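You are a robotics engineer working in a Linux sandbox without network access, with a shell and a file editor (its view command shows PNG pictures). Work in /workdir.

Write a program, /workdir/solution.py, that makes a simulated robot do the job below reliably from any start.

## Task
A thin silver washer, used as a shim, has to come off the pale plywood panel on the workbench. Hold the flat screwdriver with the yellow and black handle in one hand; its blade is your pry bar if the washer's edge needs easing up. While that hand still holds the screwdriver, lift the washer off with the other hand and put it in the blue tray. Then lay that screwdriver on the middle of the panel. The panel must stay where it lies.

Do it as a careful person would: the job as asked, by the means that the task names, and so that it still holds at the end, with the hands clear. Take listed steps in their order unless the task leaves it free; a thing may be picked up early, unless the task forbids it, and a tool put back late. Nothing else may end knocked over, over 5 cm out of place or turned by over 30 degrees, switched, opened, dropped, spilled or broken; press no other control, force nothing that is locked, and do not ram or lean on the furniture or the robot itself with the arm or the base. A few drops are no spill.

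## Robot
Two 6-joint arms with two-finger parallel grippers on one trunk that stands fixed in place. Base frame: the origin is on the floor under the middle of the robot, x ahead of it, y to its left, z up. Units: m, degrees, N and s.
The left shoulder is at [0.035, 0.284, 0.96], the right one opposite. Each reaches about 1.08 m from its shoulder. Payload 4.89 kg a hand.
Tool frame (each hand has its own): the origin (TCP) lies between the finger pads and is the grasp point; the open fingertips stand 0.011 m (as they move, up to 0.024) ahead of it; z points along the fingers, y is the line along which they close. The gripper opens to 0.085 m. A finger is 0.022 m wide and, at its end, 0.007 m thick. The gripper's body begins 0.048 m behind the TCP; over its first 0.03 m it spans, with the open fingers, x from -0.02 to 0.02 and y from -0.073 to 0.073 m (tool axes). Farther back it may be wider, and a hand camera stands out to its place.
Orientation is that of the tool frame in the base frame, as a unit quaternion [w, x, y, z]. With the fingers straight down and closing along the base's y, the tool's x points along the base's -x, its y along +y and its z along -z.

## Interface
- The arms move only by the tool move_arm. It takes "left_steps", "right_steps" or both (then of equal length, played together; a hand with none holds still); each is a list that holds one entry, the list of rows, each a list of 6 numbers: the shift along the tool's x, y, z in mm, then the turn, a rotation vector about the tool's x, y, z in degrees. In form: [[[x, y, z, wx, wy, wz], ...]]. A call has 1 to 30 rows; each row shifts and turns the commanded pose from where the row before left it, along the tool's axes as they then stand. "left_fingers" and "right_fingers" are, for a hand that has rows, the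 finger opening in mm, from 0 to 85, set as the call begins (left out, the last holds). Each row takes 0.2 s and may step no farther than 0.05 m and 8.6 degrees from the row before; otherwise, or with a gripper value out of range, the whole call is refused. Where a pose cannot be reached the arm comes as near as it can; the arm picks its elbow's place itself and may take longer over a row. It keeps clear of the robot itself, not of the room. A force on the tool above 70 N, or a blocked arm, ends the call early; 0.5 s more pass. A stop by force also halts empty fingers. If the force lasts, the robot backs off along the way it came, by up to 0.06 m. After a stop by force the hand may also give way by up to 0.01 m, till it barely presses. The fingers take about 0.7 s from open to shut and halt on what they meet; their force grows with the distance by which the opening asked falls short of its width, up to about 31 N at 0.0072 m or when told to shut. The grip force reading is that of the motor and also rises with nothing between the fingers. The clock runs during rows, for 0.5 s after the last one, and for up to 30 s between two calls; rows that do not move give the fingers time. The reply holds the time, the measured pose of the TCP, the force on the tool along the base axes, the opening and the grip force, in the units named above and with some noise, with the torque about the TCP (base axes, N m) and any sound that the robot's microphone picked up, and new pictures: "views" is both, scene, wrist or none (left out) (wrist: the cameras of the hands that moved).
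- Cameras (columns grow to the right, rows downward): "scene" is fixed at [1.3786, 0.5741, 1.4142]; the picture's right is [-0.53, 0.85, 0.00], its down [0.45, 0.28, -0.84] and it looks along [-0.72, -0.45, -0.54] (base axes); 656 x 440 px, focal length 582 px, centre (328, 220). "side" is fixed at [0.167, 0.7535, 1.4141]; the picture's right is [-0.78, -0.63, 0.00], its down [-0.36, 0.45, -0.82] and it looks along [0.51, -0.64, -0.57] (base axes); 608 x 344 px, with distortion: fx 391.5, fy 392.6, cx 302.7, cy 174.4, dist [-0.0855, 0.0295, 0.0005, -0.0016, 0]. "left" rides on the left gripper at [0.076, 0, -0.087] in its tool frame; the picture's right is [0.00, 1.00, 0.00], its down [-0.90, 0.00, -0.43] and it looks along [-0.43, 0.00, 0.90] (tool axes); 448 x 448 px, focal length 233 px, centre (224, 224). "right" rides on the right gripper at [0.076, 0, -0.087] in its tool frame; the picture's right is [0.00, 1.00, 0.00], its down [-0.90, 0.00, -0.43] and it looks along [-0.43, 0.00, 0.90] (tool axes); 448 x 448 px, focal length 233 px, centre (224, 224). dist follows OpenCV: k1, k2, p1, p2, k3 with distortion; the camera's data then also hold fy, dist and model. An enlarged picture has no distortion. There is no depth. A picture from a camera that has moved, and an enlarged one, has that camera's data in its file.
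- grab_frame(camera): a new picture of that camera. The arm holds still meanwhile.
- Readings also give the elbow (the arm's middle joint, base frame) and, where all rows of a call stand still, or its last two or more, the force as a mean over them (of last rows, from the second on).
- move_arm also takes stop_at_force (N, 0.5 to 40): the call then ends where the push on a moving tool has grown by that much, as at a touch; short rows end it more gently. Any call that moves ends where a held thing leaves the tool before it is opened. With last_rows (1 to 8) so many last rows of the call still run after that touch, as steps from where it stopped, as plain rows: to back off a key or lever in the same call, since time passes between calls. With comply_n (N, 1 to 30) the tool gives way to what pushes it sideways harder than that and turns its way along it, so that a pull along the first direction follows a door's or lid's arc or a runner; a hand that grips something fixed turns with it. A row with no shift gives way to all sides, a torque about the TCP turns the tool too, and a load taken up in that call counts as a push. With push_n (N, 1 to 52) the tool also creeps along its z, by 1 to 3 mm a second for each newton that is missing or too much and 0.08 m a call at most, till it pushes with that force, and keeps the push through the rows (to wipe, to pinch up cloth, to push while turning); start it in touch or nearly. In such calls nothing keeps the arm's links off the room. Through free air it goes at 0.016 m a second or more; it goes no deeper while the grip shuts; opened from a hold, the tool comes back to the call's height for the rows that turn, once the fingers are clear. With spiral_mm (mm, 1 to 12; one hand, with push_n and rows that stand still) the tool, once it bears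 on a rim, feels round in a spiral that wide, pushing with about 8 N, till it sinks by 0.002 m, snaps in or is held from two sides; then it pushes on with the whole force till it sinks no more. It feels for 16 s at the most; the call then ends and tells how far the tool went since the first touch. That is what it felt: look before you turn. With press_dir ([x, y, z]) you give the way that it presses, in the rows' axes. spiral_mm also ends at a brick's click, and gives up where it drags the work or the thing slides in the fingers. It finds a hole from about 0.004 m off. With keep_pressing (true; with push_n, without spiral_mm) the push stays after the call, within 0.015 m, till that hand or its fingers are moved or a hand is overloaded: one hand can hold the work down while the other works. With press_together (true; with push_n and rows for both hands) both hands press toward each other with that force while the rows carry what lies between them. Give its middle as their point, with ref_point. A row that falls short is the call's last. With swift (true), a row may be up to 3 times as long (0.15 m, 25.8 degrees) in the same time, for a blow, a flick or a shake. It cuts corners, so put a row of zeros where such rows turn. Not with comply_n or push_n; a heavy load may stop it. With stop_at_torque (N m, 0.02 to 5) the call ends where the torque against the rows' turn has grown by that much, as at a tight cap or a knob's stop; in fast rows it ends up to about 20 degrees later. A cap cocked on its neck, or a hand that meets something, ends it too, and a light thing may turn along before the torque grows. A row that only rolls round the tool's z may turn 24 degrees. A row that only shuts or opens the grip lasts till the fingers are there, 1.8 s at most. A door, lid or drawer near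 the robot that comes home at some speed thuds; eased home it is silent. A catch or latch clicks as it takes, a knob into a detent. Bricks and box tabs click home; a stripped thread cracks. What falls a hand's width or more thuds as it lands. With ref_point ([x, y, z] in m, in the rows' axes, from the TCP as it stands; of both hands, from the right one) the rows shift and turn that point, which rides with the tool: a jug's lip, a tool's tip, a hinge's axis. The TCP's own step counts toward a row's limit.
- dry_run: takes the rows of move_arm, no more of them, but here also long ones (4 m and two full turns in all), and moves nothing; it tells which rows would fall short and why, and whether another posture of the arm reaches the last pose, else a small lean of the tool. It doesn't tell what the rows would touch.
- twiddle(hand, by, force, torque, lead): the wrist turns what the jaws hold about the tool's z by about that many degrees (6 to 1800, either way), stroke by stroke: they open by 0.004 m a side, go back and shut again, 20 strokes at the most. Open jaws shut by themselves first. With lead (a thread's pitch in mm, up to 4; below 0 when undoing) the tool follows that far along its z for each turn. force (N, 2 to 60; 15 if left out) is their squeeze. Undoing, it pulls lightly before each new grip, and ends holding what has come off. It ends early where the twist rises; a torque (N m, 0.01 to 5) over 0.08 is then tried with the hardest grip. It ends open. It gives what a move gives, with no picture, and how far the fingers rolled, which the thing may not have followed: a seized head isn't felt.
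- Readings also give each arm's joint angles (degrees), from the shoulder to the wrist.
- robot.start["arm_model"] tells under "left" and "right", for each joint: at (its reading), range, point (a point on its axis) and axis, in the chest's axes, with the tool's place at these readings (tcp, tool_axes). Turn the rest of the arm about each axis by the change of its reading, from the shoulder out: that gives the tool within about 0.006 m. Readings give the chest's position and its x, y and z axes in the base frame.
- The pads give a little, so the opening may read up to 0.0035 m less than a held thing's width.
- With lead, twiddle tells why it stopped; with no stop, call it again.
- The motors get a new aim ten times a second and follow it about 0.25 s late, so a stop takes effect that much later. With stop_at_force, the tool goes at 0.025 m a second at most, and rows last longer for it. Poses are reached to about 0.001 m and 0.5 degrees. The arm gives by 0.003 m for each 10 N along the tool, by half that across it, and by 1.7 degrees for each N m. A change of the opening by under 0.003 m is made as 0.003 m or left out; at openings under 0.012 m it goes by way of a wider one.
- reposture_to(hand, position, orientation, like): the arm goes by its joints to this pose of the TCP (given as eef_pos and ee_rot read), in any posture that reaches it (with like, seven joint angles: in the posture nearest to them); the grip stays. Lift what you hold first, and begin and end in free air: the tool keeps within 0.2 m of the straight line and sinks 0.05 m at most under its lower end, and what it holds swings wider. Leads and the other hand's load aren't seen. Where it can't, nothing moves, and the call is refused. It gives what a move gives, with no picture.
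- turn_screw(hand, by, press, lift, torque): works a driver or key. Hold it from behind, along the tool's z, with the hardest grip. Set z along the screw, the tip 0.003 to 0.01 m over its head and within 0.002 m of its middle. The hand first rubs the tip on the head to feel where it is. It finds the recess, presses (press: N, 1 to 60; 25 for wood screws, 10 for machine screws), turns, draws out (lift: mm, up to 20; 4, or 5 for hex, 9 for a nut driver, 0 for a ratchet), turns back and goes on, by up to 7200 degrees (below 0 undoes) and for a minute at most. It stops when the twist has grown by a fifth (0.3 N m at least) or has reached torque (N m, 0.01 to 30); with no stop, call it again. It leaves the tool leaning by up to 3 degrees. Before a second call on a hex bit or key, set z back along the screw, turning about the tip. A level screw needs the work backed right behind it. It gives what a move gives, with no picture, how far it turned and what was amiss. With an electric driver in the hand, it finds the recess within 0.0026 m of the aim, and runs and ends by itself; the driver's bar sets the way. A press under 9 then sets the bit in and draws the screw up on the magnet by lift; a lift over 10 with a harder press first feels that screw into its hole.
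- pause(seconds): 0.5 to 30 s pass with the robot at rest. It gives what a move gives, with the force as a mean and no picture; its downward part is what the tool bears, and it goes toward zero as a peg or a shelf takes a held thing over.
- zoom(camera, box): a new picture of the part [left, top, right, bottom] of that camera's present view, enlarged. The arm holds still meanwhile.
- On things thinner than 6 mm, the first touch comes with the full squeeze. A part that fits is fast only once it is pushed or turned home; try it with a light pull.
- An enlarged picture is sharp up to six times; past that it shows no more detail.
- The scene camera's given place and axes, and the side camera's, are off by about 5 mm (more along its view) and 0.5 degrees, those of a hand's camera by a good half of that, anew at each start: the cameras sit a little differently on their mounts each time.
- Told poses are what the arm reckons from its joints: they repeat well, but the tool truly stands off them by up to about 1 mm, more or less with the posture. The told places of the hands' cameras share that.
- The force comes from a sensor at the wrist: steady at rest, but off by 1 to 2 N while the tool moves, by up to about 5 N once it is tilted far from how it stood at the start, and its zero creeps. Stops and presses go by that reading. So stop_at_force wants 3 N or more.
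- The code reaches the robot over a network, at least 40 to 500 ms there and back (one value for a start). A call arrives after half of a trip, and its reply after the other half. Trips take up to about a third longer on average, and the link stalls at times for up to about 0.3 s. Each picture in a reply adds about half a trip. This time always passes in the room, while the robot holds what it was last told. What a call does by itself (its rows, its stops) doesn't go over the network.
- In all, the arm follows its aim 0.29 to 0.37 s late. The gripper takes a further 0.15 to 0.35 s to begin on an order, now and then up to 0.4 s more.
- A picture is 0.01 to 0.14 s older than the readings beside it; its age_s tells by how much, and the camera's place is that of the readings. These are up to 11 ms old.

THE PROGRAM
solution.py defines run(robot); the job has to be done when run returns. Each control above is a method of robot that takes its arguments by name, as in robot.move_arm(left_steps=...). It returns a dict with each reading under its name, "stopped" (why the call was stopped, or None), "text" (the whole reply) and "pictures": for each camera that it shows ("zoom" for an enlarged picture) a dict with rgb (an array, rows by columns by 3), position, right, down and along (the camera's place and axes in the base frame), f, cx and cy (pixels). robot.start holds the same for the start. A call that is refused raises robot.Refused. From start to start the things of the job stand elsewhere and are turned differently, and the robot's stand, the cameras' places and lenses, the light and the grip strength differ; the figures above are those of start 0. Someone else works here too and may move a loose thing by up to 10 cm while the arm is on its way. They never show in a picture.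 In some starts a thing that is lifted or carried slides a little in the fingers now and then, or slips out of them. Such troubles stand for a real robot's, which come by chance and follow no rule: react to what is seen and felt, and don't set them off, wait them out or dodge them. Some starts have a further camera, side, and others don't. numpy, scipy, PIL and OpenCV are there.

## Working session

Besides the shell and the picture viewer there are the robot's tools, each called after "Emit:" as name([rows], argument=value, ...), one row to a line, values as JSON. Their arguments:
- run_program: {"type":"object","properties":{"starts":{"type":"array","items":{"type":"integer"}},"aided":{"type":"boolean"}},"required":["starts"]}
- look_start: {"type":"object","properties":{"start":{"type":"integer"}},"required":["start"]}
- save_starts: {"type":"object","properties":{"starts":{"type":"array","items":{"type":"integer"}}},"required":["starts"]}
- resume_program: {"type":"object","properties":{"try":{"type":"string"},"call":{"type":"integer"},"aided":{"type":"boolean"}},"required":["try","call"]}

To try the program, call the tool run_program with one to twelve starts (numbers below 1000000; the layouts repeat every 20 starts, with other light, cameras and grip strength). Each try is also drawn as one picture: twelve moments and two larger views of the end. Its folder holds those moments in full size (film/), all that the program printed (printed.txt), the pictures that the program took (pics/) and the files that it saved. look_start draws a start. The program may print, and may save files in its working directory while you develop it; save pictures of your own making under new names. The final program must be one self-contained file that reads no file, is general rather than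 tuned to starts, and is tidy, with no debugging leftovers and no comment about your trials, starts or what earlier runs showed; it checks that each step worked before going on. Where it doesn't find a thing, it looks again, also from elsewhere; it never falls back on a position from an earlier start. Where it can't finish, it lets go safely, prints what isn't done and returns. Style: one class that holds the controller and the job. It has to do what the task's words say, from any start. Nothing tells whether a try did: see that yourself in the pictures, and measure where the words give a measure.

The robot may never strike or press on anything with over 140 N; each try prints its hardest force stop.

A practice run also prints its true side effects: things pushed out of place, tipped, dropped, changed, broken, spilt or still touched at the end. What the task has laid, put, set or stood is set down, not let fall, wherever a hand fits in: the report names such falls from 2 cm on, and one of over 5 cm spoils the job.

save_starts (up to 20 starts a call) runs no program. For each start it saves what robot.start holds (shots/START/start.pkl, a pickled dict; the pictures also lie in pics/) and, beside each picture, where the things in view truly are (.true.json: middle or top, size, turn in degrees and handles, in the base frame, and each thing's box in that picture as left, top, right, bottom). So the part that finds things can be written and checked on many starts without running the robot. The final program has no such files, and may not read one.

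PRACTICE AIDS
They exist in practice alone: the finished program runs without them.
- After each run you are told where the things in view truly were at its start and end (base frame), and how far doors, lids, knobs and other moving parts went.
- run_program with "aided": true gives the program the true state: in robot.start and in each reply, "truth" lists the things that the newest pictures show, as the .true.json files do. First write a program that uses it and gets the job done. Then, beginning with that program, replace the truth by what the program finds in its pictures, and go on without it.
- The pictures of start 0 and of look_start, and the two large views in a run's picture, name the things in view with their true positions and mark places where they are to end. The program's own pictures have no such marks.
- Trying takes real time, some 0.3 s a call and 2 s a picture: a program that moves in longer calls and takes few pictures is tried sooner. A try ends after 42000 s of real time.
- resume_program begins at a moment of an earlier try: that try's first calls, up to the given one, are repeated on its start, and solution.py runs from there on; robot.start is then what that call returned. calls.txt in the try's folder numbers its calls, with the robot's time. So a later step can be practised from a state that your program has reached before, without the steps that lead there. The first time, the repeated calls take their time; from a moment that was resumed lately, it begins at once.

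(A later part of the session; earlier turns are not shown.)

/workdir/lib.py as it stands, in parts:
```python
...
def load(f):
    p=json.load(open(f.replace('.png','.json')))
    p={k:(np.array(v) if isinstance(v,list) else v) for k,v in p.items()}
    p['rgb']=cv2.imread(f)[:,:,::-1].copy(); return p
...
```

Emit:
run_program(starts=[1000,1001,1002,1003,1004,1005,1006,1007,1008,1009,1010,1011])

```text
start 1000: the program ran to its end; ended at 102 s after 37 calls; force stops 0; side effects: none; picture: runs/023_start1000/film.png
truly, at the start (base frame, m): flat screwdriver middle [0.701, 0.473, 0.765], turned 88.0 degrees; washer middle [0.83, -0.18, 0.762], turned 85.0 degrees; parts tray middle [0.73, -0.4, 0.763], turned 90.0 degrees; plywood back blank middle [0.76, -0.065, 0.755], turned 0.0 degrees; spray bottle trigger middle [0.873, -0.4, 0.975], turned to -0.0 degrees (shut 0.0, open 20.0); spray bottle middle [0.91, -0.4, 0.885], turned 0.0 degrees
truly, at the end (base frame, m): flat screwdriver middle [0.759, -0.062, 0.776], turned -89.0 degrees; washer middle [0.722, -0.397, 0.755], turned 72.0 degrees; parts tray middle [0.73, -0.4, 0.763], turned 90.0 degrees; plywood back blank middle [0.76, -0.065, 0.755], turned 0.0 degrees; spray bottle trigger middle [0.873, -0.4, 0.975], turned to -0.0 degrees (shut 0.0, open 20.0); castor middle [0.911, 0.222, 0.776], turned 80.0 degrees; spares drawer middle [0.785, 0.04, 0.625], slid to 0.0 (shut 0.0, open 0.36); third swivel hood of the base middle [0.937, 0.228, 0.776], turned to -0.0 degrees (shut 0.0, open 360.0); third twin wheel of the base middle [0.956, 0.232, 0.776], turned to 0.0 degrees (shut 0.0, open 360.0); castor middle [1.031, 0.208, 0.776], turned 100.0 degrees; fourth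 swivel hood of the base middle [1.053, 0.224, 0.776], turned to -0.0 degrees (shut 0.0, open 360.0); spray bottle middle [0.91, -0.4, 0.885], turned 0.0 degrees; long screw middle [0.903, 0.348, 0.759], turned 27.0 degrees; fourth twin wheel of the base middle [1.07, 0.234, 0.776], turned to 0.0 degrees (shut 0.0, open 360.0); long screw middle [0.947, 0.348, 0.759], turned 74.0 degrees
truly, parts that move: spray bottle trigger turns from 0 (shut) to 20 (open) degrees: -0 at the start, -0 to -0 on the way, -0 at the end; third swivel hood of the base turns from 0 (shut) to 360 (open) degrees: -0 at the start, -0 to -0 on the way, -0 at the end; third twin wheel of the base turns from 0 (shut) to 360 (open) degrees: 0 at the start, 0 to 0 on the way, 0 at the end; spares drawer slides from 0 (shut) to 360 (open) mm: 0 at the start, 0 to 0 on the way, 0 at the end; fourth swivel hood of the base turns from 0 (shut) to 360 (open) degrees: -0 at the start, -0 to -0 on the way, -0 at the end; fourth twin wheel of the base turns from 0 (shut) to 360 (open) degrees: 0 at the start, 0 to 0 on the way, 0 at the end
Done: find the things
Done: pick up the screwdriver
Done: put the washer in the tray
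Done: lay the screwdriver on the middle of the panel

start 1001: the program ran to its end; ended at 105 s after 41 calls; force stops 0; side effects: none; picture: runs/023_start1001/film.png
truly, at the start (base frame, m): flat screwdriver middle [0.76, 0.482, 0.765], turned -14.0 degrees; washer middle [0.863, -0.201, 0.762], turned -138.0 degrees; parts tray middle [0.814, -0.366, 0.763], turned 161.0 degrees; plywood back blank middle [0.81, -0.015, 0.755], turned 0.0 degrees; spray bottle trigger middle [0.923, -0.35, 0.975], turned to -0.0 degrees (shut 0.0, open 20.0); spray bottle middle [0.96, -0.35, 0.885], turned 0.0 degrees; castor middle [0.961, 0.272, 0.776], turned 80.0 degrees
truly, at the end (base frame, m): flat screwdriver middle [0.81, -0.022, 0.777], turned -88.0 degrees; washer middle [0.804, -0.365, 0.755], turned -154.0 degrees; parts tray middle [0.814, -0.366, 0.763], turned 161.0 degrees; plywood back blank middle [0.81, -0.015, 0.755], turned 0.0 degrees; spray bottle trigger middle [0.923, -0.35, 0.975], turned to -0.0 degrees (shut 0.0, open 20.0); castor middle [0.961, 0.272, 0.776], turned 80.0 degrees; spares drawer middle [0.835, 0.09, 0.625], slid to 0.0 (shut 0.0, open 0.36); third swivel hood of the base middle [0.987, 0.278, 0.776], turned to -0.0 degrees (shut 0.0, open 360.0); third twin wheel of the base middle [1.006, 0.282, 0.776], turned to 0.0 degrees (shut 0.0, open 360.0); castor middle [1.081, 0.258, 0.776], turned 100.0 degrees; fourth swivel hood of the base middle [1.103, 0.274, 0.776], turned to -0.0 degrees (shut 0.0, open 360.0); spray bottle middle [0.96, -0.35, 0.885], turned 0.0 degrees; fourth twin wheel of the base middle [1.12, 0.284, 0.776], turned to 0.0 degrees (shut 0.0, open 360.0); long screw middle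 [0.953, 0.398, 0.759], turned 27.0 degrees; long screw middle [0.997, 0.398, 0.759], turned 74.0 degrees
truly, parts that move: spray bottle trigger turns from 0 (shut) to 20 (open) degrees: -0 at the start, -0 to -0 on the way, -0 at the end; tool drawer slides from 0 (shut) to 360 (open) mm: 0 at the start, 0 to 0 on the way, 0 at the end; third swivel hood of the base turns from 0 (shut) to 360 (open) degrees: -0 at the start, -0 to -0 on the way, -0 at the end; third twin wheel of the base turns from 0 (shut) to 360 (open) degrees: 0 at the start, 0 to 0 on the way, 0 at the end; spares drawer slides from 0 (shut) to 360 (open) mm: 0 at the start, 0 to 0 on the way, 0 at the end; fourth swivel hood of the base turns from 0 (shut) to 360 (open) degrees: -0 at the start, -0 to -0 on the way, -0 at the end; fourth twin wheel of the base turns from 0 (shut) to 360 (open) degrees: 0 at the start, 0 to 0 on the way, 0 at the end
Done: find the things
Done: pick up the screwdriver
Done: put the washer in the tray
Done: lay the screwdriver on the middle of the panel

start 1002: the program ran to its end; ended at 112 s after 37 calls; force stops 0; side effects: none; picture: runs/023_start1002/film.png
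truly, at the start (base frame, m): flat screwdriver middle [0.682, 0.373, 0.765], turned 101.0 degrees; washer middle [0.721, -0.077, 0.762], turned -113.0 degrees; parts tray middle [0.686, -0.37, 0.763], turned -12.0 degrees; plywood back blank middle [0.76, -0.015, 0.755], turned 0.0 degrees; spray bottle trigger middle [0.873, -0.35, 0.975], turned to -0.0 degrees (shut 0.0, open 20.0); spray bottle middle [0.91, -0.35, 0.885], turned 0.0 degrees; castor middle [0.911, 0.272, 0.776], turned 80.0 degrees; long screw middle [0.903, 0.398, 0.759], turned 27.0 degrees; third swivel hood of the base middle [0.937, 0.278, 0.776], turned to -0.0 degrees (shut 0.0, open 360.0)
truly, at the end (base frame, m): flat screwdriver middle [0.757, -0.021, 0.776], turned -90.0 degrees; washer middle [0.673, -0.366, 0.755], turned -136.0 degrees; parts tray middle [0.686, -0.37, 0.763], turned -12.0 degrees; plywood back blank middle [0.76, -0.015, 0.755], turned 0.0 degrees; spray bottle trigger middle [0.873, -0.35, 0.975], turned to -0.0 degrees (shut 0.0, open 20.0); castor middle [0.911, 0.272, 0.776], turned 80.0 degrees; spares drawer middle [0.785, 0.09, 0.625], slid to 0.0 (shut 0.0, open 0.36); third swivel hood of the base middle [0.937, 0.278, 0.776], turned to -0.0 degrees (shut 0.0, open 360.0); third twin wheel of the base middle [0.956, 0.282, 0.776], turned to 0.0 degrees (shut 0.0, open 360.0); castor middle [1.031, 0.258, 0.776], turned 100.0 degrees; fourth swivel hood of the base middle [1.053, 0.274, 0.776], turned to -0.0 degrees (shut 0.0, open 360.0); spray bottle middle [0.91, -0.35, 0.885], turned 0.0 degrees; long screw middle [0.903, 0.398, 0.759], turned 27.0 degrees; fourth twin wheel of the base middle [1.07, 0.284, 0.776], turned to 0.0 degrees (shut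 0.0, open 360.0); long screw middle [0.947, 0.398, 0.759], turned 74.0 degrees
truly, parts that move: spray bottle trigger turns from 0 (shut) to 20 (open) degrees: -0 at the start, -0 to -0 on the way, -0 at the end; third swivel hood of the base turns from 0 (shut) to 360 (open) degrees: -0 at the start, -0 to -0 on the way, -0 at the end; third twin wheel of the base turns from 0 (shut) to 360 (open) degrees: 0 at the start, 0 to 0 on the way, 0 at the end; spares drawer slides from 0 (shut) to 360 (open) mm: 0 at the start, 0 to 0 on the way, 0 at the end; fourth swivel hood of the base turns from 0 (shut) to 360 (open) degrees: -0 at the start, -0 to -0 on the way, -0 at the end; fourth twin wheel of the base turns from 0 (shut) to 360 (open) degrees: 0 at the start, 0 to 0 on the way, 0 at the end
Done: find the things
Done: pick up the screwdriver
Done: put the washer in the tray
Done: lay the screwdriver on the middle of the panel

start 1003: the program ran to its end; ended at 97 s after 39 calls; force stops 0; side effects: none; picture: runs/023_start1003/film.png
truly, at the start (base frame, m): flat screwdriver middle [0.71, 0.436, 0.765], turned 125.0 degrees; washer middle [0.621, -0.046, 0.762], turned 117.0 degrees; parts tray middle [0.702, -0.362, 0.763], turned -176.0 degrees; plywood back blank middle [0.71, -0.015, 0.755], turned 0.0 degrees; spray bottle trigger middle [0.823, -0.35, 0.975], turned to -0.0 degrees (shut 0.0, open 20.0); spray bottle middle [0.86, -0.35, 0.885], turned 0.0 degrees; castor middle [0.861, 0.272, 0.776], turned 80.0 degrees; third swivel hood of the base middle [0.887, 0.278, 0.776], turned to -0.0 degrees (shut 0.0, open 360.0); long screw middle [0.853, 0.398, 0.759], turned 27.0 degrees
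truly, at the end (base frame, m): flat screwdriver middle [0.707, -0.021, 0.776], turned -90.0 degrees; washer middle [0.69, -0.359, 0.755], turned 81.0 degrees; parts tray middle [0.702, -0.362, 0.763], turned -176.0 degrees; plywood back blank middle [0.71, -0.015, 0.755], turned 0.0 degrees; spray bottle trigger middle [0.823, -0.35, 0.975], turned to -0.0 degrees (shut 0.0, open 20.0); castor middle [0.861, 0.272, 0.776], turned 80.0 degrees; spares drawer middle [0.735, 0.09, 0.625], slid to 0.0 (shut 0.0, open 0.36); third swivel hood of the base middle [0.887, 0.278, 0.776], turned to -0.0 degrees (shut 0.0, open 360.0); third twin wheel of the base middle [0.906, 0.282, 0.776], turned to 0.0 degrees (shut 0.0, open 360.0); castor middle [0.981, 0.258, 0.776], turned 100.0 degrees; fourth swivel hood of the base middle [1.003, 0.274, 0.776], turned to -0.0 degrees (shut 0.0, open 360.0); spray bottle middle [0.86, -0.35, 0.885], turned 0.0 degrees; fourth twin wheel of the base middle [1.02, 0.284, 0.776], turned to 0.0 degrees (shut 0.0, open 360.0); long screw middle [0.853, 0.398, 0.759], turned 27.0 degrees; long screw middle [0.897, 0.398, 0.759], turned 74.0 degrees
truly, parts that move: spray bottle trigger turns from 0 (shut) to 20 (open) degrees: -0 at the start, -0 to -0 on the way, -0 at the end; third swivel hood of the base turns from 0 (shut) to 360 (open) degrees: -0 at the start, -0 to -0 on the way, -0 at the end; third twin wheel of the base turns from 0 (shut) to 360 (open) degrees: 0 at the start, 0 to 0 on the way, 0 at the end; fourth swivel hood of the base turns from 0 (shut) to 360 (open) degrees: -0 at the start, -0 to -0 on the way, -0 at the end; spares drawer slides from 0 (shut) to 360 (open) mm: 0 at the start, 0 to 0 on the way,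 0 at the end; fourth twin wheel of the base turns from 0 (shut) to 360 (open) degrees: 0 at the start, 0 to 0 on the way, 0 at the end
Done: find the things
Done: pick up the screwdriver
Done: put the washer in the tray
Done: lay the screwdriver on the middle of the panel

start 1004: the program ran to its end; ended at 144 s after 60 calls; force stops 0; side effects: none; picture: runs/023_start1004/film.png
truly, at the start (base frame, m): flat screwdriver middle [0.679, 0.454, 0.765], turned -104.0 degrees; washer middle [0.764, 0.13, 0.762], turned -7.0 degrees; parts tray middle [0.675, -0.353, 0.763], turned 0.0 degrees; plywood back blank middle [0.76, -0.015, 0.755], turned 0.0 degrees; spray bottle trigger middle [0.873, -0.35, 0.975], turned to -0.0 degrees (shut 0.0, open 20.0); long screw middle [0.903, 0.398, 0.759], turned 27.0 degrees; castor middle [0.911, 0.272, 0.776], turned 80.0 degrees; long screw middle [0.914, 0.438, 0.759], turned 121.0 degrees; short screw middle [0.905, 0.48, 0.759], turned -50.0 degrees; parts tray middle [0.925, 0.44, 0.763], turned 90.0 degrees
truly, at the end (base frame, m): flat screwdriver middle [0.761, -0.016, 0.776], turned -91.0 degrees; washer middle [0.667, -0.352, 0.755], turned -45.0 degrees; parts tray middle [0.675, -0.353, 0.763], turned 0.0 degrees; plywood back blank middle [0.76, -0.015, 0.755], turned 0.0 degrees; spray bottle trigger middle [0.873, -0.35, 0.975], turned to -0.0 degrees (shut 0.0, open 20.0); castor middle [0.911, 0.272, 0.776], turned 80.0 degrees; spares drawer middle [0.785, 0.09, 0.625], slid to 0.0 (shut 0.0, open 0.36); third swivel hood of the base middle [0.937, 0.278, 0.776], turned to -0.0 degrees (shut 0.0, open 360.0); third twin wheel of the base middle [0.956, 0.282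, 0.776], turned to 0.0 degrees (shut 0.0, open 360.0); castor middle [1.031, 0.258, 0.776], turned 100.0 degrees; fourth swivel hood of the base middle [1.053, 0.274, 0.776], turned to -0.0 degrees (shut 0.0, open 360.0); spray bottle middle [0.91, -0.35, 0.885], turned 0.0 degrees; fourth twin wheel of the base middle [1.07, 0.284, 0.776], turned to 0.0 degrees (shut 0.0, open 360.0); long screw middle [0.903, 0.398, 0.759], turned 27.0 degrees; long screw middle [0.947, 0.398, 0.759], turned 74.0 degrees
truly, parts that move: spray bottle trigger turns from 0 (shut) to 20 (open) degrees: -0 at the start, -0 to -0 on the way, -0 at the end; third swivel hood of the base turns from 0 (shut) to 360 (open) degrees: -0 at the start, -0 to -0 on the way, -0 at the end; third twin wheel of the base turns from 0 (shut) to 360 (open) degrees: 0 at the start, 0 to 0 on the way, 0 at the end; fourth swivel hood of the base turns from 0 (shut) to 360 (open) degrees: -0 at the start, -0 to -0 on the way, -0 at the end; spares drawer slides from 0 (shut) to 360 (open) mm: 0 at the start, 0 to 0 on the way, 0 at the end; fourth twin wheel of the base turns from 0 (shut) to 360 (open) degrees: 0 at the start, 0 to 0 on the way, 0 at the end
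Done: find the things
Done: pick up the screwdriver
Done: put the washer in the tray
Done: lay the screwdriver on the middle of the panel

start 1005: the program ran to its end; ended at 94 s after 37 calls; force stops 0; side effects: none; picture: runs/023_start1005/film.png
truly, at the start (base frame, m): flat screwdriver middle [0.718, 0.477, 0.765], turned 21.0 degrees; washer middle [0.722, -0.212, 0.762], turned -137.0 degrees; parts tray middle [0.73, -0.35, 0.763], turned 90.0 degrees; plywood back blank middle [0.76, -0.015, 0.755], turned 0.0 degrees; spray bottle trigger middle [0.873, -0.35, 0.975], turned to -0.0 degrees (shut 0.0, open 20.0); spray bottle middle [0.91, -0.35, 0.885], turned 0.0 degrees; castor middle [0.911, 0.272, 0.776], turned 80.0 degrees; third swivel hood of the base middle [0.937, 0.278, 0.776], turned to -0.0 degrees (shut 0.0, open 360.0); long screw middle [0.903, 0.398, 0.759], turned 27.0 degrees; third twin wheel of the base middle [0.956, 0.282, 0.776], turned to 0.0 degrees (shut 0.0, open 360.0); long screw middle [0.914, 0.438, 0.759], turned 121.0 degrees; parts tray middle [0.925, 0.44, 0.763], turned 90.0 degrees; long screw middle [0.947, 0.398, 0.759], turned 74.0 degrees; short screw middle [0.905, 0.48, 0.759], turned -50.0 degrees; long screw middle [0.95, 0.444, 0.759], turned 168.0 degrees; short screw middle [0.939, 0.477, 0.759], turned -3.0 degrees
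truly, at the end (base frame, m): flat screwdriver middle [0.758, -0.024, 0.776], turned -89.0 degrees; washer middle [0.721, -0.348, 0.755], turned -153.0 degrees; parts tray middle [0.73, -0.35, 0.763], turned 90.0 degrees; plywood back blank middle [0.76, -0.015, 0.755], turned 0.0 degrees; spray bottle trigger middle [0.873, -0.35, 0.975], turned to -0.0 degrees (shut 0.0, open 20.0); castor middle [0.911, 0.272, 0.776], turned 80.0 degrees; spares drawer middle [0.785, 0.09, 0.625], slid to 0.0 (shut 0.0, open 0.36); third swivel hood of the base middle [0.937, 0.278, 0.776], turned to -0.0 degrees (shut 0.0, open 360.0); third twin wheel of the base middle [0.956, 0.282, 0.776], turned to 0.0 degrees (shut 0.0, open 360.0); castor middle [1.031, 0.258, 0.776], turned 100.0 degrees; fourth swivel hood of the base middle [1.053, 0.274, 0.776], turned to -0.0 degrees (shut 0.0, open 360.0); spray bottle middle [0.91, -0.35, 0.885], turned 0.0 degrees; fourth twin wheel of the base middle [1.07, 0.284, 0.776], turned to 0.0 degrees (shut 0.0, open 360.0); long screw middle [0.903, 0.398, 0.759], turned 27.0 degrees; long screw middle [0.947, 0.398, 0.759], turned 74.0 degrees
truly, parts that move: spray bottle trigger turns from 0 (shut) to 20 (open) degrees: -0 at the start, -0 to -0 on the way, -0 at the end; third swivel hood of the base turns from 0 (shut) to 360 (open) degrees: -0 at the start, -0 to -0 on the way, -0 at the end; third twin wheel of the base turns from 0 (shut) to 360 (open) degrees: 0 at the start, 0 to 0 on the way, 0 at the end; tool drawer slides from 0 (shut) to 360 (open) mm: 0 at the start, 0 to 0 on the way, 0 at the end; spares drawer slides from 0 (shut) to 360 (open) mm: 0 at the start, 0 to 0 on the way, 0 at the end; fourth swivel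 hood of the base turns from 0 (shut) to 360 (open) degrees: -0 at the start, -0 to -0 on the way, -0 at the end; fourth twin wheel of the base turns from 0 (shut) to 360 (open) degrees: 0 at the start, 0 to 0 on the way, 0 at the end
Done: find the things
Done: pick up the screwdriver
Done: put the washer in the tray
Done: lay the screwdriver on the middle of the panel

start 1006: the program ran to its end; ended at 102 s after 38 calls; force stops 0; side effects: none; picture: runs/023_start1006/film.png
truly, at the start (base frame, m): flat screwdriver middle [0.753, 0.465, 0.765], turned -98.0 degrees; washer middle [0.733, 0.009, 0.762], turned -117.0 degrees; parts tray middle [0.78, -0.3, 0.763], turned 90.0 degrees; plywood back blank middle [0.81, 0.035, 0.755], turned 0.0 degrees; spray bottle trigger middle [0.923, -0.3, 0.975], turned to -0.0 degrees (shut 0.0, open 20.0); spray bottle middle [0.96, -0.3, 0.885], turned 0.0 degrees; castor middle [0.961, 0.322, 0.776], turned 80.0 degrees; long screw middle [0.953, 0.448, 0.759], turned 27.0 degrees; third swivel hood of the base middle [0.987, 0.328, 0.776], turned to -0.0 degrees (shut 0.0, open 360.0); long screw middle [0.964, 0.488, 0.759], turned 121.0 degrees; third twin wheel of the base middle [1.006, 0.332, 0.776], turned to 0.0 degrees (shut 0.0, open 360.0); short screw middle [0.955, 0.53, 0.759], turned -50.0 degrees; parts tray middle [0.975, 0.49, 0.763], turned 90.0 degrees; long screw middle [0.997, 0.448, 0.759], turned 74.0 degrees; long screw middle [1.0, 0.494, 0.759], turned 168.0 degrees; short screw middle [0.989, 0.527, 0.759], turned -3.0 degrees
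truly, at the end (base frame, m): flat screwdriver middle [0.804, 0.034, 0.776], turned -94.0 degrees; washer middle [0.769, -0.294, 0.755], turned -146.0 degrees; parts tray middle [0.78, -0.3, 0.763], turned 90.0 degrees; plywood back blank middle [0.81, 0.035, 0.755], turned 0.0 degrees; spray bottle trigger middle [0.923, -0.3, 0.975], turned to -0.0 degrees (shut 0.0, open 20.0); castor middle [0.961, 0.322, 0.776], turned 80.0 degrees; spares drawer middle [0.835, 0.14, 0.625], slid to 0.0 (shut 0.0, open 0.36); third swivel hood of the base middle [0.987, 0.328, 0.776], turned to -0.0 degrees (shut 0.0, open 360.0); third twin wheel of the base middle [1.006, 0.332, 0.776], turned to 0.0 degrees (shut 0.0, open 360.0); castor middle [1.081, 0.308, 0.776], turned 100.0 degrees; fourth swivel hood of the base middle [1.103, 0.324, 0.776], turned to -0.0 degrees (shut 0.0, open 360.0); spray bottle middle [0.96, -0.3, 0.885], turned 0.0 degrees; long screw middle [0.953, 0.448, 0.759], turned 27.0 degrees; fourth twin wheel of the base middle [1.12, 0.334, 0.776], turned to 0.0 degrees (shut 0.0, open 360.0); long screw middle [0.997, 0.448, 0.759], turned 74.0 degrees
truly, parts that move: spray bottle trigger turns from 0 (shut) to 20 (open) degrees: -0 at the start, -0 to -0 on the way, -0 at the end; third swivel hood of the base turns from 0 (shut) to 360 (open) degrees: -0 at the start, -0 to -0 on the way, -0 at the end; third twin wheel of the base turns from 0 (shut) to 360 (open) degrees: 0 at the start, 0 to 0 on the way, 0 at the end; spares drawer slides from 0 (shut) to 360 (open) mm: 0 at the start, 0 to 0 on the way, 0 at the end; fourth swivel hood of the base turns from 0 (shut) to 360 (open) degrees: -0 at the start, -0 to -0 on the way, -0 at the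 end; fourth twin wheel of the base turns from 0 (shut) to 360 (open) degrees: 0 at the start, 0 to 0 on the way, 0 at the end
Done: find the things
Done: pick up the screwdriver
Done: put the washer in the tray
Done: lay the screwdriver on the middle of the panel

start 1007: the program ran to its end; ended at 126 s after 49 calls; force stops 0; side effects: none; picture: runs/023_start1007/film.png
truly, at the start (base frame, m): flat screwdriver middle [0.739, 0.423, 0.765], turned 35.0 degrees; washer middle [0.852, -0.054, 0.762], turned 83.0 degrees; parts tray middle [0.78, -0.3, 0.763], turned 90.0 degrees; plywood back blank middle [0.81, 0.035, 0.755], turned 0.0 degrees; spray bottle trigger middle [0.923, -0.3, 0.975], turned to -0.0 degrees (shut 0.0, open 20.0); spray bottle middle [0.96, -0.3, 0.885], turned 0.0 degrees
truly, at the end (base frame, m): flat screwdriver middle [0.809, 0.027, 0.776], turned -90.0 degrees; washer middle [0.77, -0.299, 0.755], turned 39.0 degrees; parts tray middle [0.78, -0.3, 0.763], turned 90.0 degrees; plywood back blank middle [0.81, 0.035, 0.755], turned 0.0 degrees; spray bottle trigger middle [0.923, -0.3, 0.975], turned to -0.0 degrees (shut 0.0, open 20.0); castor middle [0.961, 0.322, 0.776], turned 80.0 degrees; spares drawer middle [0.835, 0.14, 0.625], slid to 0.0 (shut 0.0, open 0.36); third swivel hood of the base middle [0.987, 0.328, 0.776], turned to -0.0 degrees (shut 0.0, open 360.0); third twin wheel of the base middle [1.006, 0.332, 0.776], turned to 0.0 degrees (shut 0.0, open 360.0); castor middle [1.081, 0.308, 0.776], turned 100.0 degrees; fourth swivel hood of the base middle [1.103, 0.324, 0.776], turned to -0.0 degrees (shut 0.0, open 360.0); spray bottle middle [0.96, -0.3, 0.885], turned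 0.0 degrees; fourth twin wheel of the base middle [1.12, 0.334, 0.776], turned to 0.0 degrees (shut 0.0, open 360.0); long screw middle [0.953, 0.448, 0.759], turned 27.0 degrees; long screw middle [0.997, 0.448, 0.759], turned 74.0 degrees
truly, parts that move: spray bottle trigger turns from 0 (shut) to 20 (open) degrees: -0 at the start, -0 to -0 on the way, -0 at the end; third swivel hood of the base turns from 0 (shut) to 360 (open) degrees: -0 at the start, -0 to -0 on the way, -0 at the end; third twin wheel of the base turns from 0 (shut) to 360 (open) degrees: 0 at the start, 0 to 0 on the way, 0 at the end; spares drawer slides from 0 (shut) to 360 (open) mm: 0 at the start, 0 to 0 on the way, 0 at the end; tool drawer slides from 0 (shut) to 360 (open) mm: 0 at the start, 0 to 0 on the way, 0 at the end; fourth swivel hood of the base turns from 0 (shut) to 360 (open) degrees: -0 at the start, -0 to -0 on the way, -0 at the end; fourth twin wheel of the base turns from 0 (shut) to 360 (open) degrees: 0 at the start, 0 to 0 on the way, 0 at the end
Done: find the things
Done: pick up the screwdriver
Done: put the washer in the tray
Done: lay the screwdriver on the middle of the panel

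start 1008: the program ran to its end; ended at 201 s after 71 calls; force stops 0; side effects: none; picture: runs/023_start1008/film.png
truly, at the start (base frame, m): flat screwdriver middle [0.719, 0.395, 0.765], turned 60.0 degrees; washer middle [0.665, -0.143, 0.762], turned -24.0 degrees; parts tray middle [0.607, -0.406, 0.763], turned -10.0 degrees; plywood back blank middle [0.71, -0.065, 0.755], turned 0.0 degrees; spray bottle trigger middle [0.823, -0.4, 0.975], turned to -0.0 degrees (shut 0.0, open 20.0); spray bottle middle [0.86, -0.4, 0.885], turned 0.0 degrees
truly, at the end (base frame, m): flat screwdriver middle [0.71, -0.067, 0.776], turned -90.0 degrees; washer middle [0.602, -0.402, 0.755], turned -48.0 degrees; parts tray middle [0.607, -0.406, 0.763], turned -10.0 degrees; plywood back blank middle [0.71, -0.065, 0.755], turned 0.0 degrees; spray bottle trigger middle [0.823, -0.4, 0.975], turned to -0.0 degrees (shut 0.0, open 20.0); castor middle [0.861, 0.222, 0.776], turned 80.0 degrees; spares drawer middle [0.735, 0.04, 0.625], slid to 0.0 (shut 0.0, open 0.36); third swivel hood of the base middle [0.887, 0.228, 0.776], turned to -0.0 degrees (shut 0.0, open 360.0); third twin wheel of the base middle [0.906, 0.232, 0.776], turned to 0.0 degrees (shut 0.0, open 360.0); castor middle [0.981, 0.208, 0.776], turned 100.0 degrees; fourth swivel hood of the base middle [1.003, 0.224, 0.776], turned to -0.0 degrees (shut 0.0, open 360.0); spray bottle middle [0.86, -0.4, 0.885], turned 0.0 degrees; fourth twin wheel of the base middle [1.02, 0.234, 0.776], turned to 0.0 degrees (shut 0.0, open 360.0); long screw middle [0.853, 0.348, 0.759], turned 27.0 degrees; long screw middle [0.897, 0.348, 0.759], turned 74.0 degrees
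truly, parts that move: spray bottle trigger turns from 0 (shut) to 20 (open) degrees: -0 at the start, -0 to -0 on the way, -0 at the end; third swivel hood of the base turns from 0 (shut) to 360 (open) degrees: -0 at the start, -0 to -0 on the way, -0 at the end; third twin wheel of the base turns from 0 (shut) to 360 (open) degrees: 0 at the start, 0 to 0 on the way, 0 at the end; fourth swivel hood of the base turns from 0 (shut) to 360 (open) degrees: -0 at the start, -0 to -0 on the way, -0 at the end; spares drawer slides from 0 (shut) to 360 (open) mm: 0 at the start, 0 to 0 on the way, 0 at the end; fourth twin wheel of the base turns from 0 (shut) to 360 (open) degrees: 0 at the start, 0 to 0 on the way, 0 at the end
Done: find the things
Done: pick up the screwdriver
Done: put the washer in the tray
Done: lay the screwdriver on the middle of the panel

start 1009: the program ran to its end; ended at 96 s after 37 calls; force stops 0; side effects: none; picture: runs/023_start1009/film.png
truly, at the start (base frame, m): flat screwdriver middle [0.8, 0.608, 0.765], turned -104.0 degrees; washer middle [0.73, -0.107, 0.762], turned 136.0 degrees; parts tray middle [0.73, -0.3, 0.763], turned 90.0 degrees; plywood back blank middle [0.76, 0.035, 0.755], turned 0.0 degrees; spray bottle trigger middle [0.873, -0.3, 0.975], turned to -0.0 degrees (shut 0.0, open 20.0); castor middle [0.911, 0.322, 0.776], turned 80.0 degrees; long screw middle [0.903, 0.448, 0.759], turned 27.0 degrees; third swivel hood of the base middle [0.937, 0.328, 0.776], turned to -0.0 degrees (shut 0.0, open 360.0); long screw middle [0.914, 0.488, 0.759], turned 121.0 degrees; short screw middle [0.905, 0.53, 0.759], turned -50.0 degrees; parts tray middle [0.925, 0.49, 0.763], turned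 90.0 degrees; third twin wheel of the base middle [0.956, 0.332, 0.776], turned to 0.0 degrees (shut 0.0, open 360.0); long screw middle [0.947, 0.448, 0.759], turned 74.0 degrees; spray bottle middle [0.91, -0.3, 0.885], turned 0.0 degrees; long screw middle [0.95, 0.494, 0.759], turned 168.0 degrees; short screw middle [0.939, 0.527, 0.759], turned -3.0 degrees
truly, at the end (base frame, m): flat screwdriver middle [0.759, 0.033, 0.776], turned -89.0 degrees; washer middle [0.721, -0.296, 0.755], turned 110.0 degrees; parts tray middle [0.73, -0.3, 0.763], turned 90.0 degrees; plywood back blank middle [0.76, 0.035, 0.755], turned 0.0 degrees; spray bottle trigger middle [0.873, -0.3, 0.975], turned to -0.0 degrees (shut 0.0, open 20.0); castor middle [0.911, 0.322, 0.776], turned 80.0 degrees; spares drawer middle [0.785, 0.14, 0.625], slid to 0.0 (shut 0.0, open 0.36); third swivel hood of the base middle [0.937, 0.328, 0.776], turned to -0.0 degrees (shut 0.0, open 360.0); third twin wheel of the base middle [0.956, 0.332, 0.776], turned to 0.0 degrees (shut 0.0, open 360.0); castor middle [1.031, 0.308, 0.776], turned 100.0 degrees; fourth swivel hood of the base middle [1.053, 0.324, 0.776], turned to -0.0 degrees (shut 0.0, open 360.0); spray bottle middle [0.91, -0.3, 0.885], turned 0.0 degrees; long screw middle [0.903, 0.448, 0.759], turned 27.0 degrees; fourth twin wheel of the base middle [1.07, 0.334, 0.776], turned to 0.0 degrees (shut 0.0, open 360.0); long screw middle [0.947, 0.448, 0.759], turned 74.0 degrees
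truly, parts that move: spray bottle trigger turns from 0 (shut) to 20 (open) degrees: -0 at the start, -0 to -0 on the way, -0 at the end; third swivel hood of the base turns from 0 (shut) to 360 (open) degrees: -0 at the start, -0 to -0 on the way, -0 at the end; third twin wheel of the base turns from 0 (shut) to 360 (open) degrees: 0 at the start, 0 to 0 on the way, 0 at the end; spares drawer slides from 0 (shut) to 360 (open) mm: 0 at the start, 0 to 0 on the way, 0 at the end; fourth swivel hood of the base turns from 0 (shut) to 360 (open) degrees: -0 at the start, -0 to -0 on the way, -0 at the end; fourth twin wheel of the base turns from 0 (shut) to 360 (open) degrees: 0 at the start, 0 to 0 on the way, 0 at the end
Done: find the things
Done: pick up the screwdriver
Done: put the washer in the tray
Done: lay the screwdriver on the middle of the panel

start 1010: the program ran to its end; ended at 90 s after 37 calls; force stops 0; side effects: none; picture: runs/023_start1010/film.png
truly, at the start (base frame, m): flat screwdriver middle [0.8, 0.455, 0.765], turned -64.0 degrees; washer middle [0.753, -0.145, 0.762], turned 140.0 degrees; parts tray middle [0.721, -0.419, 0.763], turned -179.0 degrees; plywood back blank middle [0.81, -0.065, 0.755], turned 0.0 degrees; spray bottle trigger middle [0.923, -0.4, 0.975], turned to -0.0 degrees (shut 0.0, open 20.0); spray bottle middle [0.96, -0.4, 0.885], turned 0.0 degrees; castor middle [0.961, 0.222, 0.776], turned 80.0 degrees; long screw middle [0.953, 0.348, 0.759], turned 27.0 degrees; third swivel hood of the base middle [0.987, 0.228, 0.776], turned to -0.0 degrees (shut 0.0, open 360.0)
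truly, at the end (base frame, m): flat screwdriver middle [0.808, -0.074, 0.776], turned -89.0 degrees; washer middle [0.714, -0.415, 0.755], turned 121.0 degrees; parts tray middle [0.721, -0.419, 0.763], turned -179.0 degrees; plywood back blank middle [0.81, -0.065, 0.755], turned 0.0 degrees; spray bottle trigger middle [0.923, -0.4, 0.975], turned to -0.0 degrees (shut 0.0, open 20.0); castor middle [0.961, 0.222, 0.776], turned 80.0 degrees; spares drawer middle [0.835, 0.04, 0.625], slid to 0.0 (shut 0.0, open 0.36); third swivel hood of the base middle [0.987, 0.228, 0.776], turned to -0.0 degrees (shut 0.0, open 360.0); third twin wheel of the base middle [1.006, 0.232, 0.776], turned to 0.0 degrees (shut 0.0, open 360.0); castor middle [1.081, 0.208, 0.776], turned 100.0 degrees; fourth swivel hood of the base middle [1.103, 0.224, 0.776], turned to -0.0 degrees (shut 0.0, open 360.0); spray bottle middle [0.96, -0.4, 0.885], turned 0.0 degrees; long screw middle [0.953, 0.348, 0.759], turned 27.0 degrees; fourth twin wheel of the base middle [1.12, 0.234, 0.776], turned to 0.0 degrees (shut 0.0, open 360.0); long screw middle [0.997, 0.348, 0.759], turned 74.0 degrees
truly, parts that move: spray bottle trigger turns from 0 (shut) to 20 (open) degrees: -0 at the start, -0 to -0 on the way, -0 at the end; third swivel hood of the base turns from 0 (shut) to 360 (open) degrees: -0 at the start, -0 to -0 on the way, -0 at the end; third twin wheel of the base turns from 0 (shut) to 360 (open) degrees: 0 at the start, 0 to 0 on the way, 0 at the end; spares drawer slides from 0 (shut) to 360 (open) mm: 0 at the start, 0 to 0 on the way, 0 at the end; fourth swivel hood of the base turns from 0 (shut) to 360 (open) degrees: -0 at the start, -0 to -0 on the way, -0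 at the end; fourth twin wheel of the base turns from 0 (shut) to 360 (open) degrees: 0 at the start, 0 to 0 on the way, 0 at the end
Done: find the things
Done: pick up the screwdriver
Done: put the washer in the tray
Done: lay the screwdriver on the middle of the panel

start 1011: the program ran to its end; ended at 102 s after 40 calls; force stops 0; side effects: none; picture: runs/023_start1011/film.png
truly, at the start (base frame, m): flat screwdriver middle [0.745, 0.35, 0.765], turned 1.0 degrees; washer middle [0.798, -0.029, 0.762], turned -127.0 degrees; parts tray middle [0.725, -0.416, 0.763], turned 156.0 degrees; plywood back blank middle [0.76, -0.065, 0.755], turned 0.0 degrees; spray bottle trigger middle [0.873, -0.4, 0.975], turned to -0.0 degrees (shut 0.0, open 20.0)
truly, at the end (base frame, m): flat screwdriver middle [0.76, -0.072, 0.776], turned -89.0 degrees; washer middle [0.716, -0.413, 0.755], turned -161.0 degrees; parts tray middle [0.725, -0.416, 0.763], turned 156.0 degrees; plywood back blank middle [0.76, -0.065, 0.755], turned 0.0 degrees; spray bottle trigger middle [0.873, -0.4, 0.975], turned to -0.0 degrees (shut 0.0, open 20.0); castor middle [0.911, 0.222, 0.776], turned 80.0 degrees; spares drawer middle [0.785, 0.04, 0.625], slid to 0.0 (shut 0.0, open 0.36); third swivel hood of the base middle [0.937, 0.228, 0.776], turned to -0.0 degrees (shut 0.0, open 360.0); third twin wheel of the base middle [0.956, 0.232, 0.776], turned to 0.0 degrees (shut 0.0, open 360.0); castor middle [1.031, 0.208, 0.776], turned 100.0 degrees; fourth swivel hood of the base middle [1.053, 0.224, 0.776], turned to -0.0 degrees (shut 0.0, open 360.0); spray bottle middle [0.91, -0.4, 0.885], turned 0.0 degrees; fourth twin wheel of the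 base middle [1.07, 0.234, 0.776], turned to 0.0 degrees (shut 0.0, open 360.0); long screw middle [0.903, 0.348, 0.759], turned 27.0 degrees; long screw middle [0.947, 0.348, 0.759], turned 74.0 degrees
truly, parts that move: spray bottle trigger turns from 0 (shut) to 20 (open) degrees: -0 at the start, -0 to -0 on the way, -0 at the end; third swivel hood of the base turns from 0 (shut) to 360 (open) degrees: -0 at the start, -0 to -0 on the way, -0 at the end; third twin wheel of the base turns from 0 (shut) to 360 (open) degrees: 0 at the start, 0 to 0 on the way, 0 at the end; tool drawer slides from 0 (shut) to 360 (open) mm: 0 at the start, 0 to 0 on the way, 0 at the end; spares drawer slides from 0 (shut) to 360 (open) mm: 0 at the start, 0 to 0 on the way, 0 at the end; fourth swivel hood of the base turns from 0 (shut) to 360 (open) degrees: -0 at the start, -0 to -0 on the way, -0 at the end; fourth twin wheel of the base turns from 0 (shut) to 360 (open) degrees: 0 at the start, 0 to 0 on the way, 0 at the end
Done: find the things
Done: pick up the screwdriver
Done: put the washer in the tray
Done: lay the screwdriver on the middle of the panel
```

```bash
cd /workdir && ls runs/023_start1008 runs/023_start1008/pics | head -20; cut -c1-200 runs/023_start1008/calls.txt | head -40
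```

```text
runs/023_start1008:
calls.txt
film
film.png
pics
printed.txt
solution.py

runs/023_start1008/pics:
000_left.json
000_left.png
000_right.json
000_right.png
000_scene.json
000_scene.png
000_side.json
000_side.png
001_left.json
001_left.png
003_right.json
1 7.8 s move_arm
2 10.7 s move_arm
3 16.2 s move_arm
4 19.0 s move_arm
5 20.8 s move_arm
6 26.6 s move_arm
7 27.9 s move_arm
8 30.5 s move_arm
9 32.4 s move_arm
10 33.8 s pause
11 36.3 s move_arm
12 37.8 s move_arm
13 41.0 s move_arm
14 46.1 s move_arm
15 49.2 s move_arm
16 51.0 s move_arm
17 56.5 s move_arm
18 57.7 s move_arm
19 60.3 s move_arm
20 62.1 s move_arm
21 64.9 s move_arm
22 70.3 s move_arm
23 70.7 s grab_frame
24 75.4 s move_arm
25 78.5 s move_arm
26 80.1 s move_arm
27 82.9 s move_arm
28 85.5 s move_arm
29 87.3 s move_arm
30 88.9 s move_arm
31 92.6 s move_arm
32 97.7 s move_arm
33 99.1 s pause
34 101.5 s move_arm
35 103.0 s move_arm
36 105.0 s move_arm
37 109.6 s move_arm
38 113.3 s move_arm
39 116.3 s move_arm
40 117.7 s pause
```

```bash
cd /workdir && cat > seq.py <<'EOF'
import sys, glob, json, os
for d in sorted(glob.glob(sys.argv[1]), key=lambda x: int(x.split('start')[1])):
    calls = [l.split() for l in open(d + '/calls.txt') if l.strip()]
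    pauses = [c[0] for c in calls if c[3] == 'pause']
    out = []
    if len(calls) > 41 or len(pauses) != 2:
        for f in sorted(glob.glob(d + '/pics/*.json')):
            n = os.path.basename(f)[:-5]
            if n.startswith('000') or 'true' in n: continue
            p = json.load(open(f))['position']
            out.append(f"{int(n[:3])}{n[4].upper()}({p[0]:.2f},{p[1]:.2f},{p[2]:.2f})")
    print(d.split('_')[1], len(calls), 'pauses', pauses, ' '.join(out))
EOF
python seq.py 'runs/023_*'
```

```text
start1000 37 pauses ['22', '32'] 
start1001 41 pauses ['26', '36'] 
start1002 37 pauses ['22', '32'] 
start1003 39 pauses ['24', '34'] 
start1004 60 pauses ['21', '33', '45', '55'] 1L(0.48,0.46,1.17) 3R(0.57,-0.06,1.17) 4L(0.66,0.44,0.95) 6L(0.67,0.44,0.90) 16R(0.57,-0.06,1.17) 17R(0.71,0.08,0.96) 19R(0.71,0.08,0.89) 27R(0.62,-0.19,0.89) 32R(0.62,-0.19,0.95) 33R(0.65,-0.14,0.96) 35R(0.65,-0.14,0.89) 43R(0.60,-0.28,0.89) 48R(0.59,-0.28,0.96) 49R(0.62,-0.23,0.96) 51R(0.62,-0.23,0.89) 59R(0.57,-0.35,0.89) 64R(0.57,-0.35,0.95) 66R(0.57,-0.06,1.17) 78L(0.76,-0.03,0.98)
start1005 37 pauses ['22', '32'] 
start1006 38 pauses ['23', '33'] 
start1007 49 pauses ['21', '34', '44'] 1L(0.55,0.42,1.17) 3R(0.62,-0.00,1.17) 4L(0.62,0.35,0.95) 6L(0.62,0.34,0.90) 17R(0.62,-0.00,1.17) 18R(0.78,-0.09,0.96) 20R(0.78,-0.09,0.89) 28R(0.73,-0.19,0.89) 33R(0.73,-0.19,0.96) 34R(0.76,-0.13,0.96) 36R(0.76,-0.13,0.89) 44R(0.68,-0.30,0.89) 51R(0.68,-0.30,0.95) 52R(0.62,-0.02,1.17) 64L(0.81,0.17,0.98)
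start1008 71 pauses ['10', '33', '40', '52', '66'] 1L(0.52,0.40,1.17) 3R(0.52,-0.11,1.17) 4L(0.65,0.27,0.95) 6L(0.65,0.27,0.91) 18L(0.53,0.39,1.17) 19L(0.65,0.26,0.95) 21L(0.66,0.26,0.90) 32R(0.52,-0.11,1.17) 33R(0.60,-0.18,0.96) 35R(0.60,-0.18,0.89) 43R(0.51,-0.40,0.89) 50R(0.51,-0.40,0.95) 51R(0.52,-0.12,1.17) 59L(0.50,0.24,1.17) 61L(0.67,0.41,0.95) 62L(0.68,0.42,0.90) 75L(0.49,0.28,1.17) 77L(0.68,0.26,0.95) 78L(0.69,0.26,0.90) 93L(0.71,-0.08,0.98)
start1009 37 pauses ['22', '32'] 
start1010 37 pauses ['22', '32'] 
start1011 40 pauses ['25', '35'] 
```

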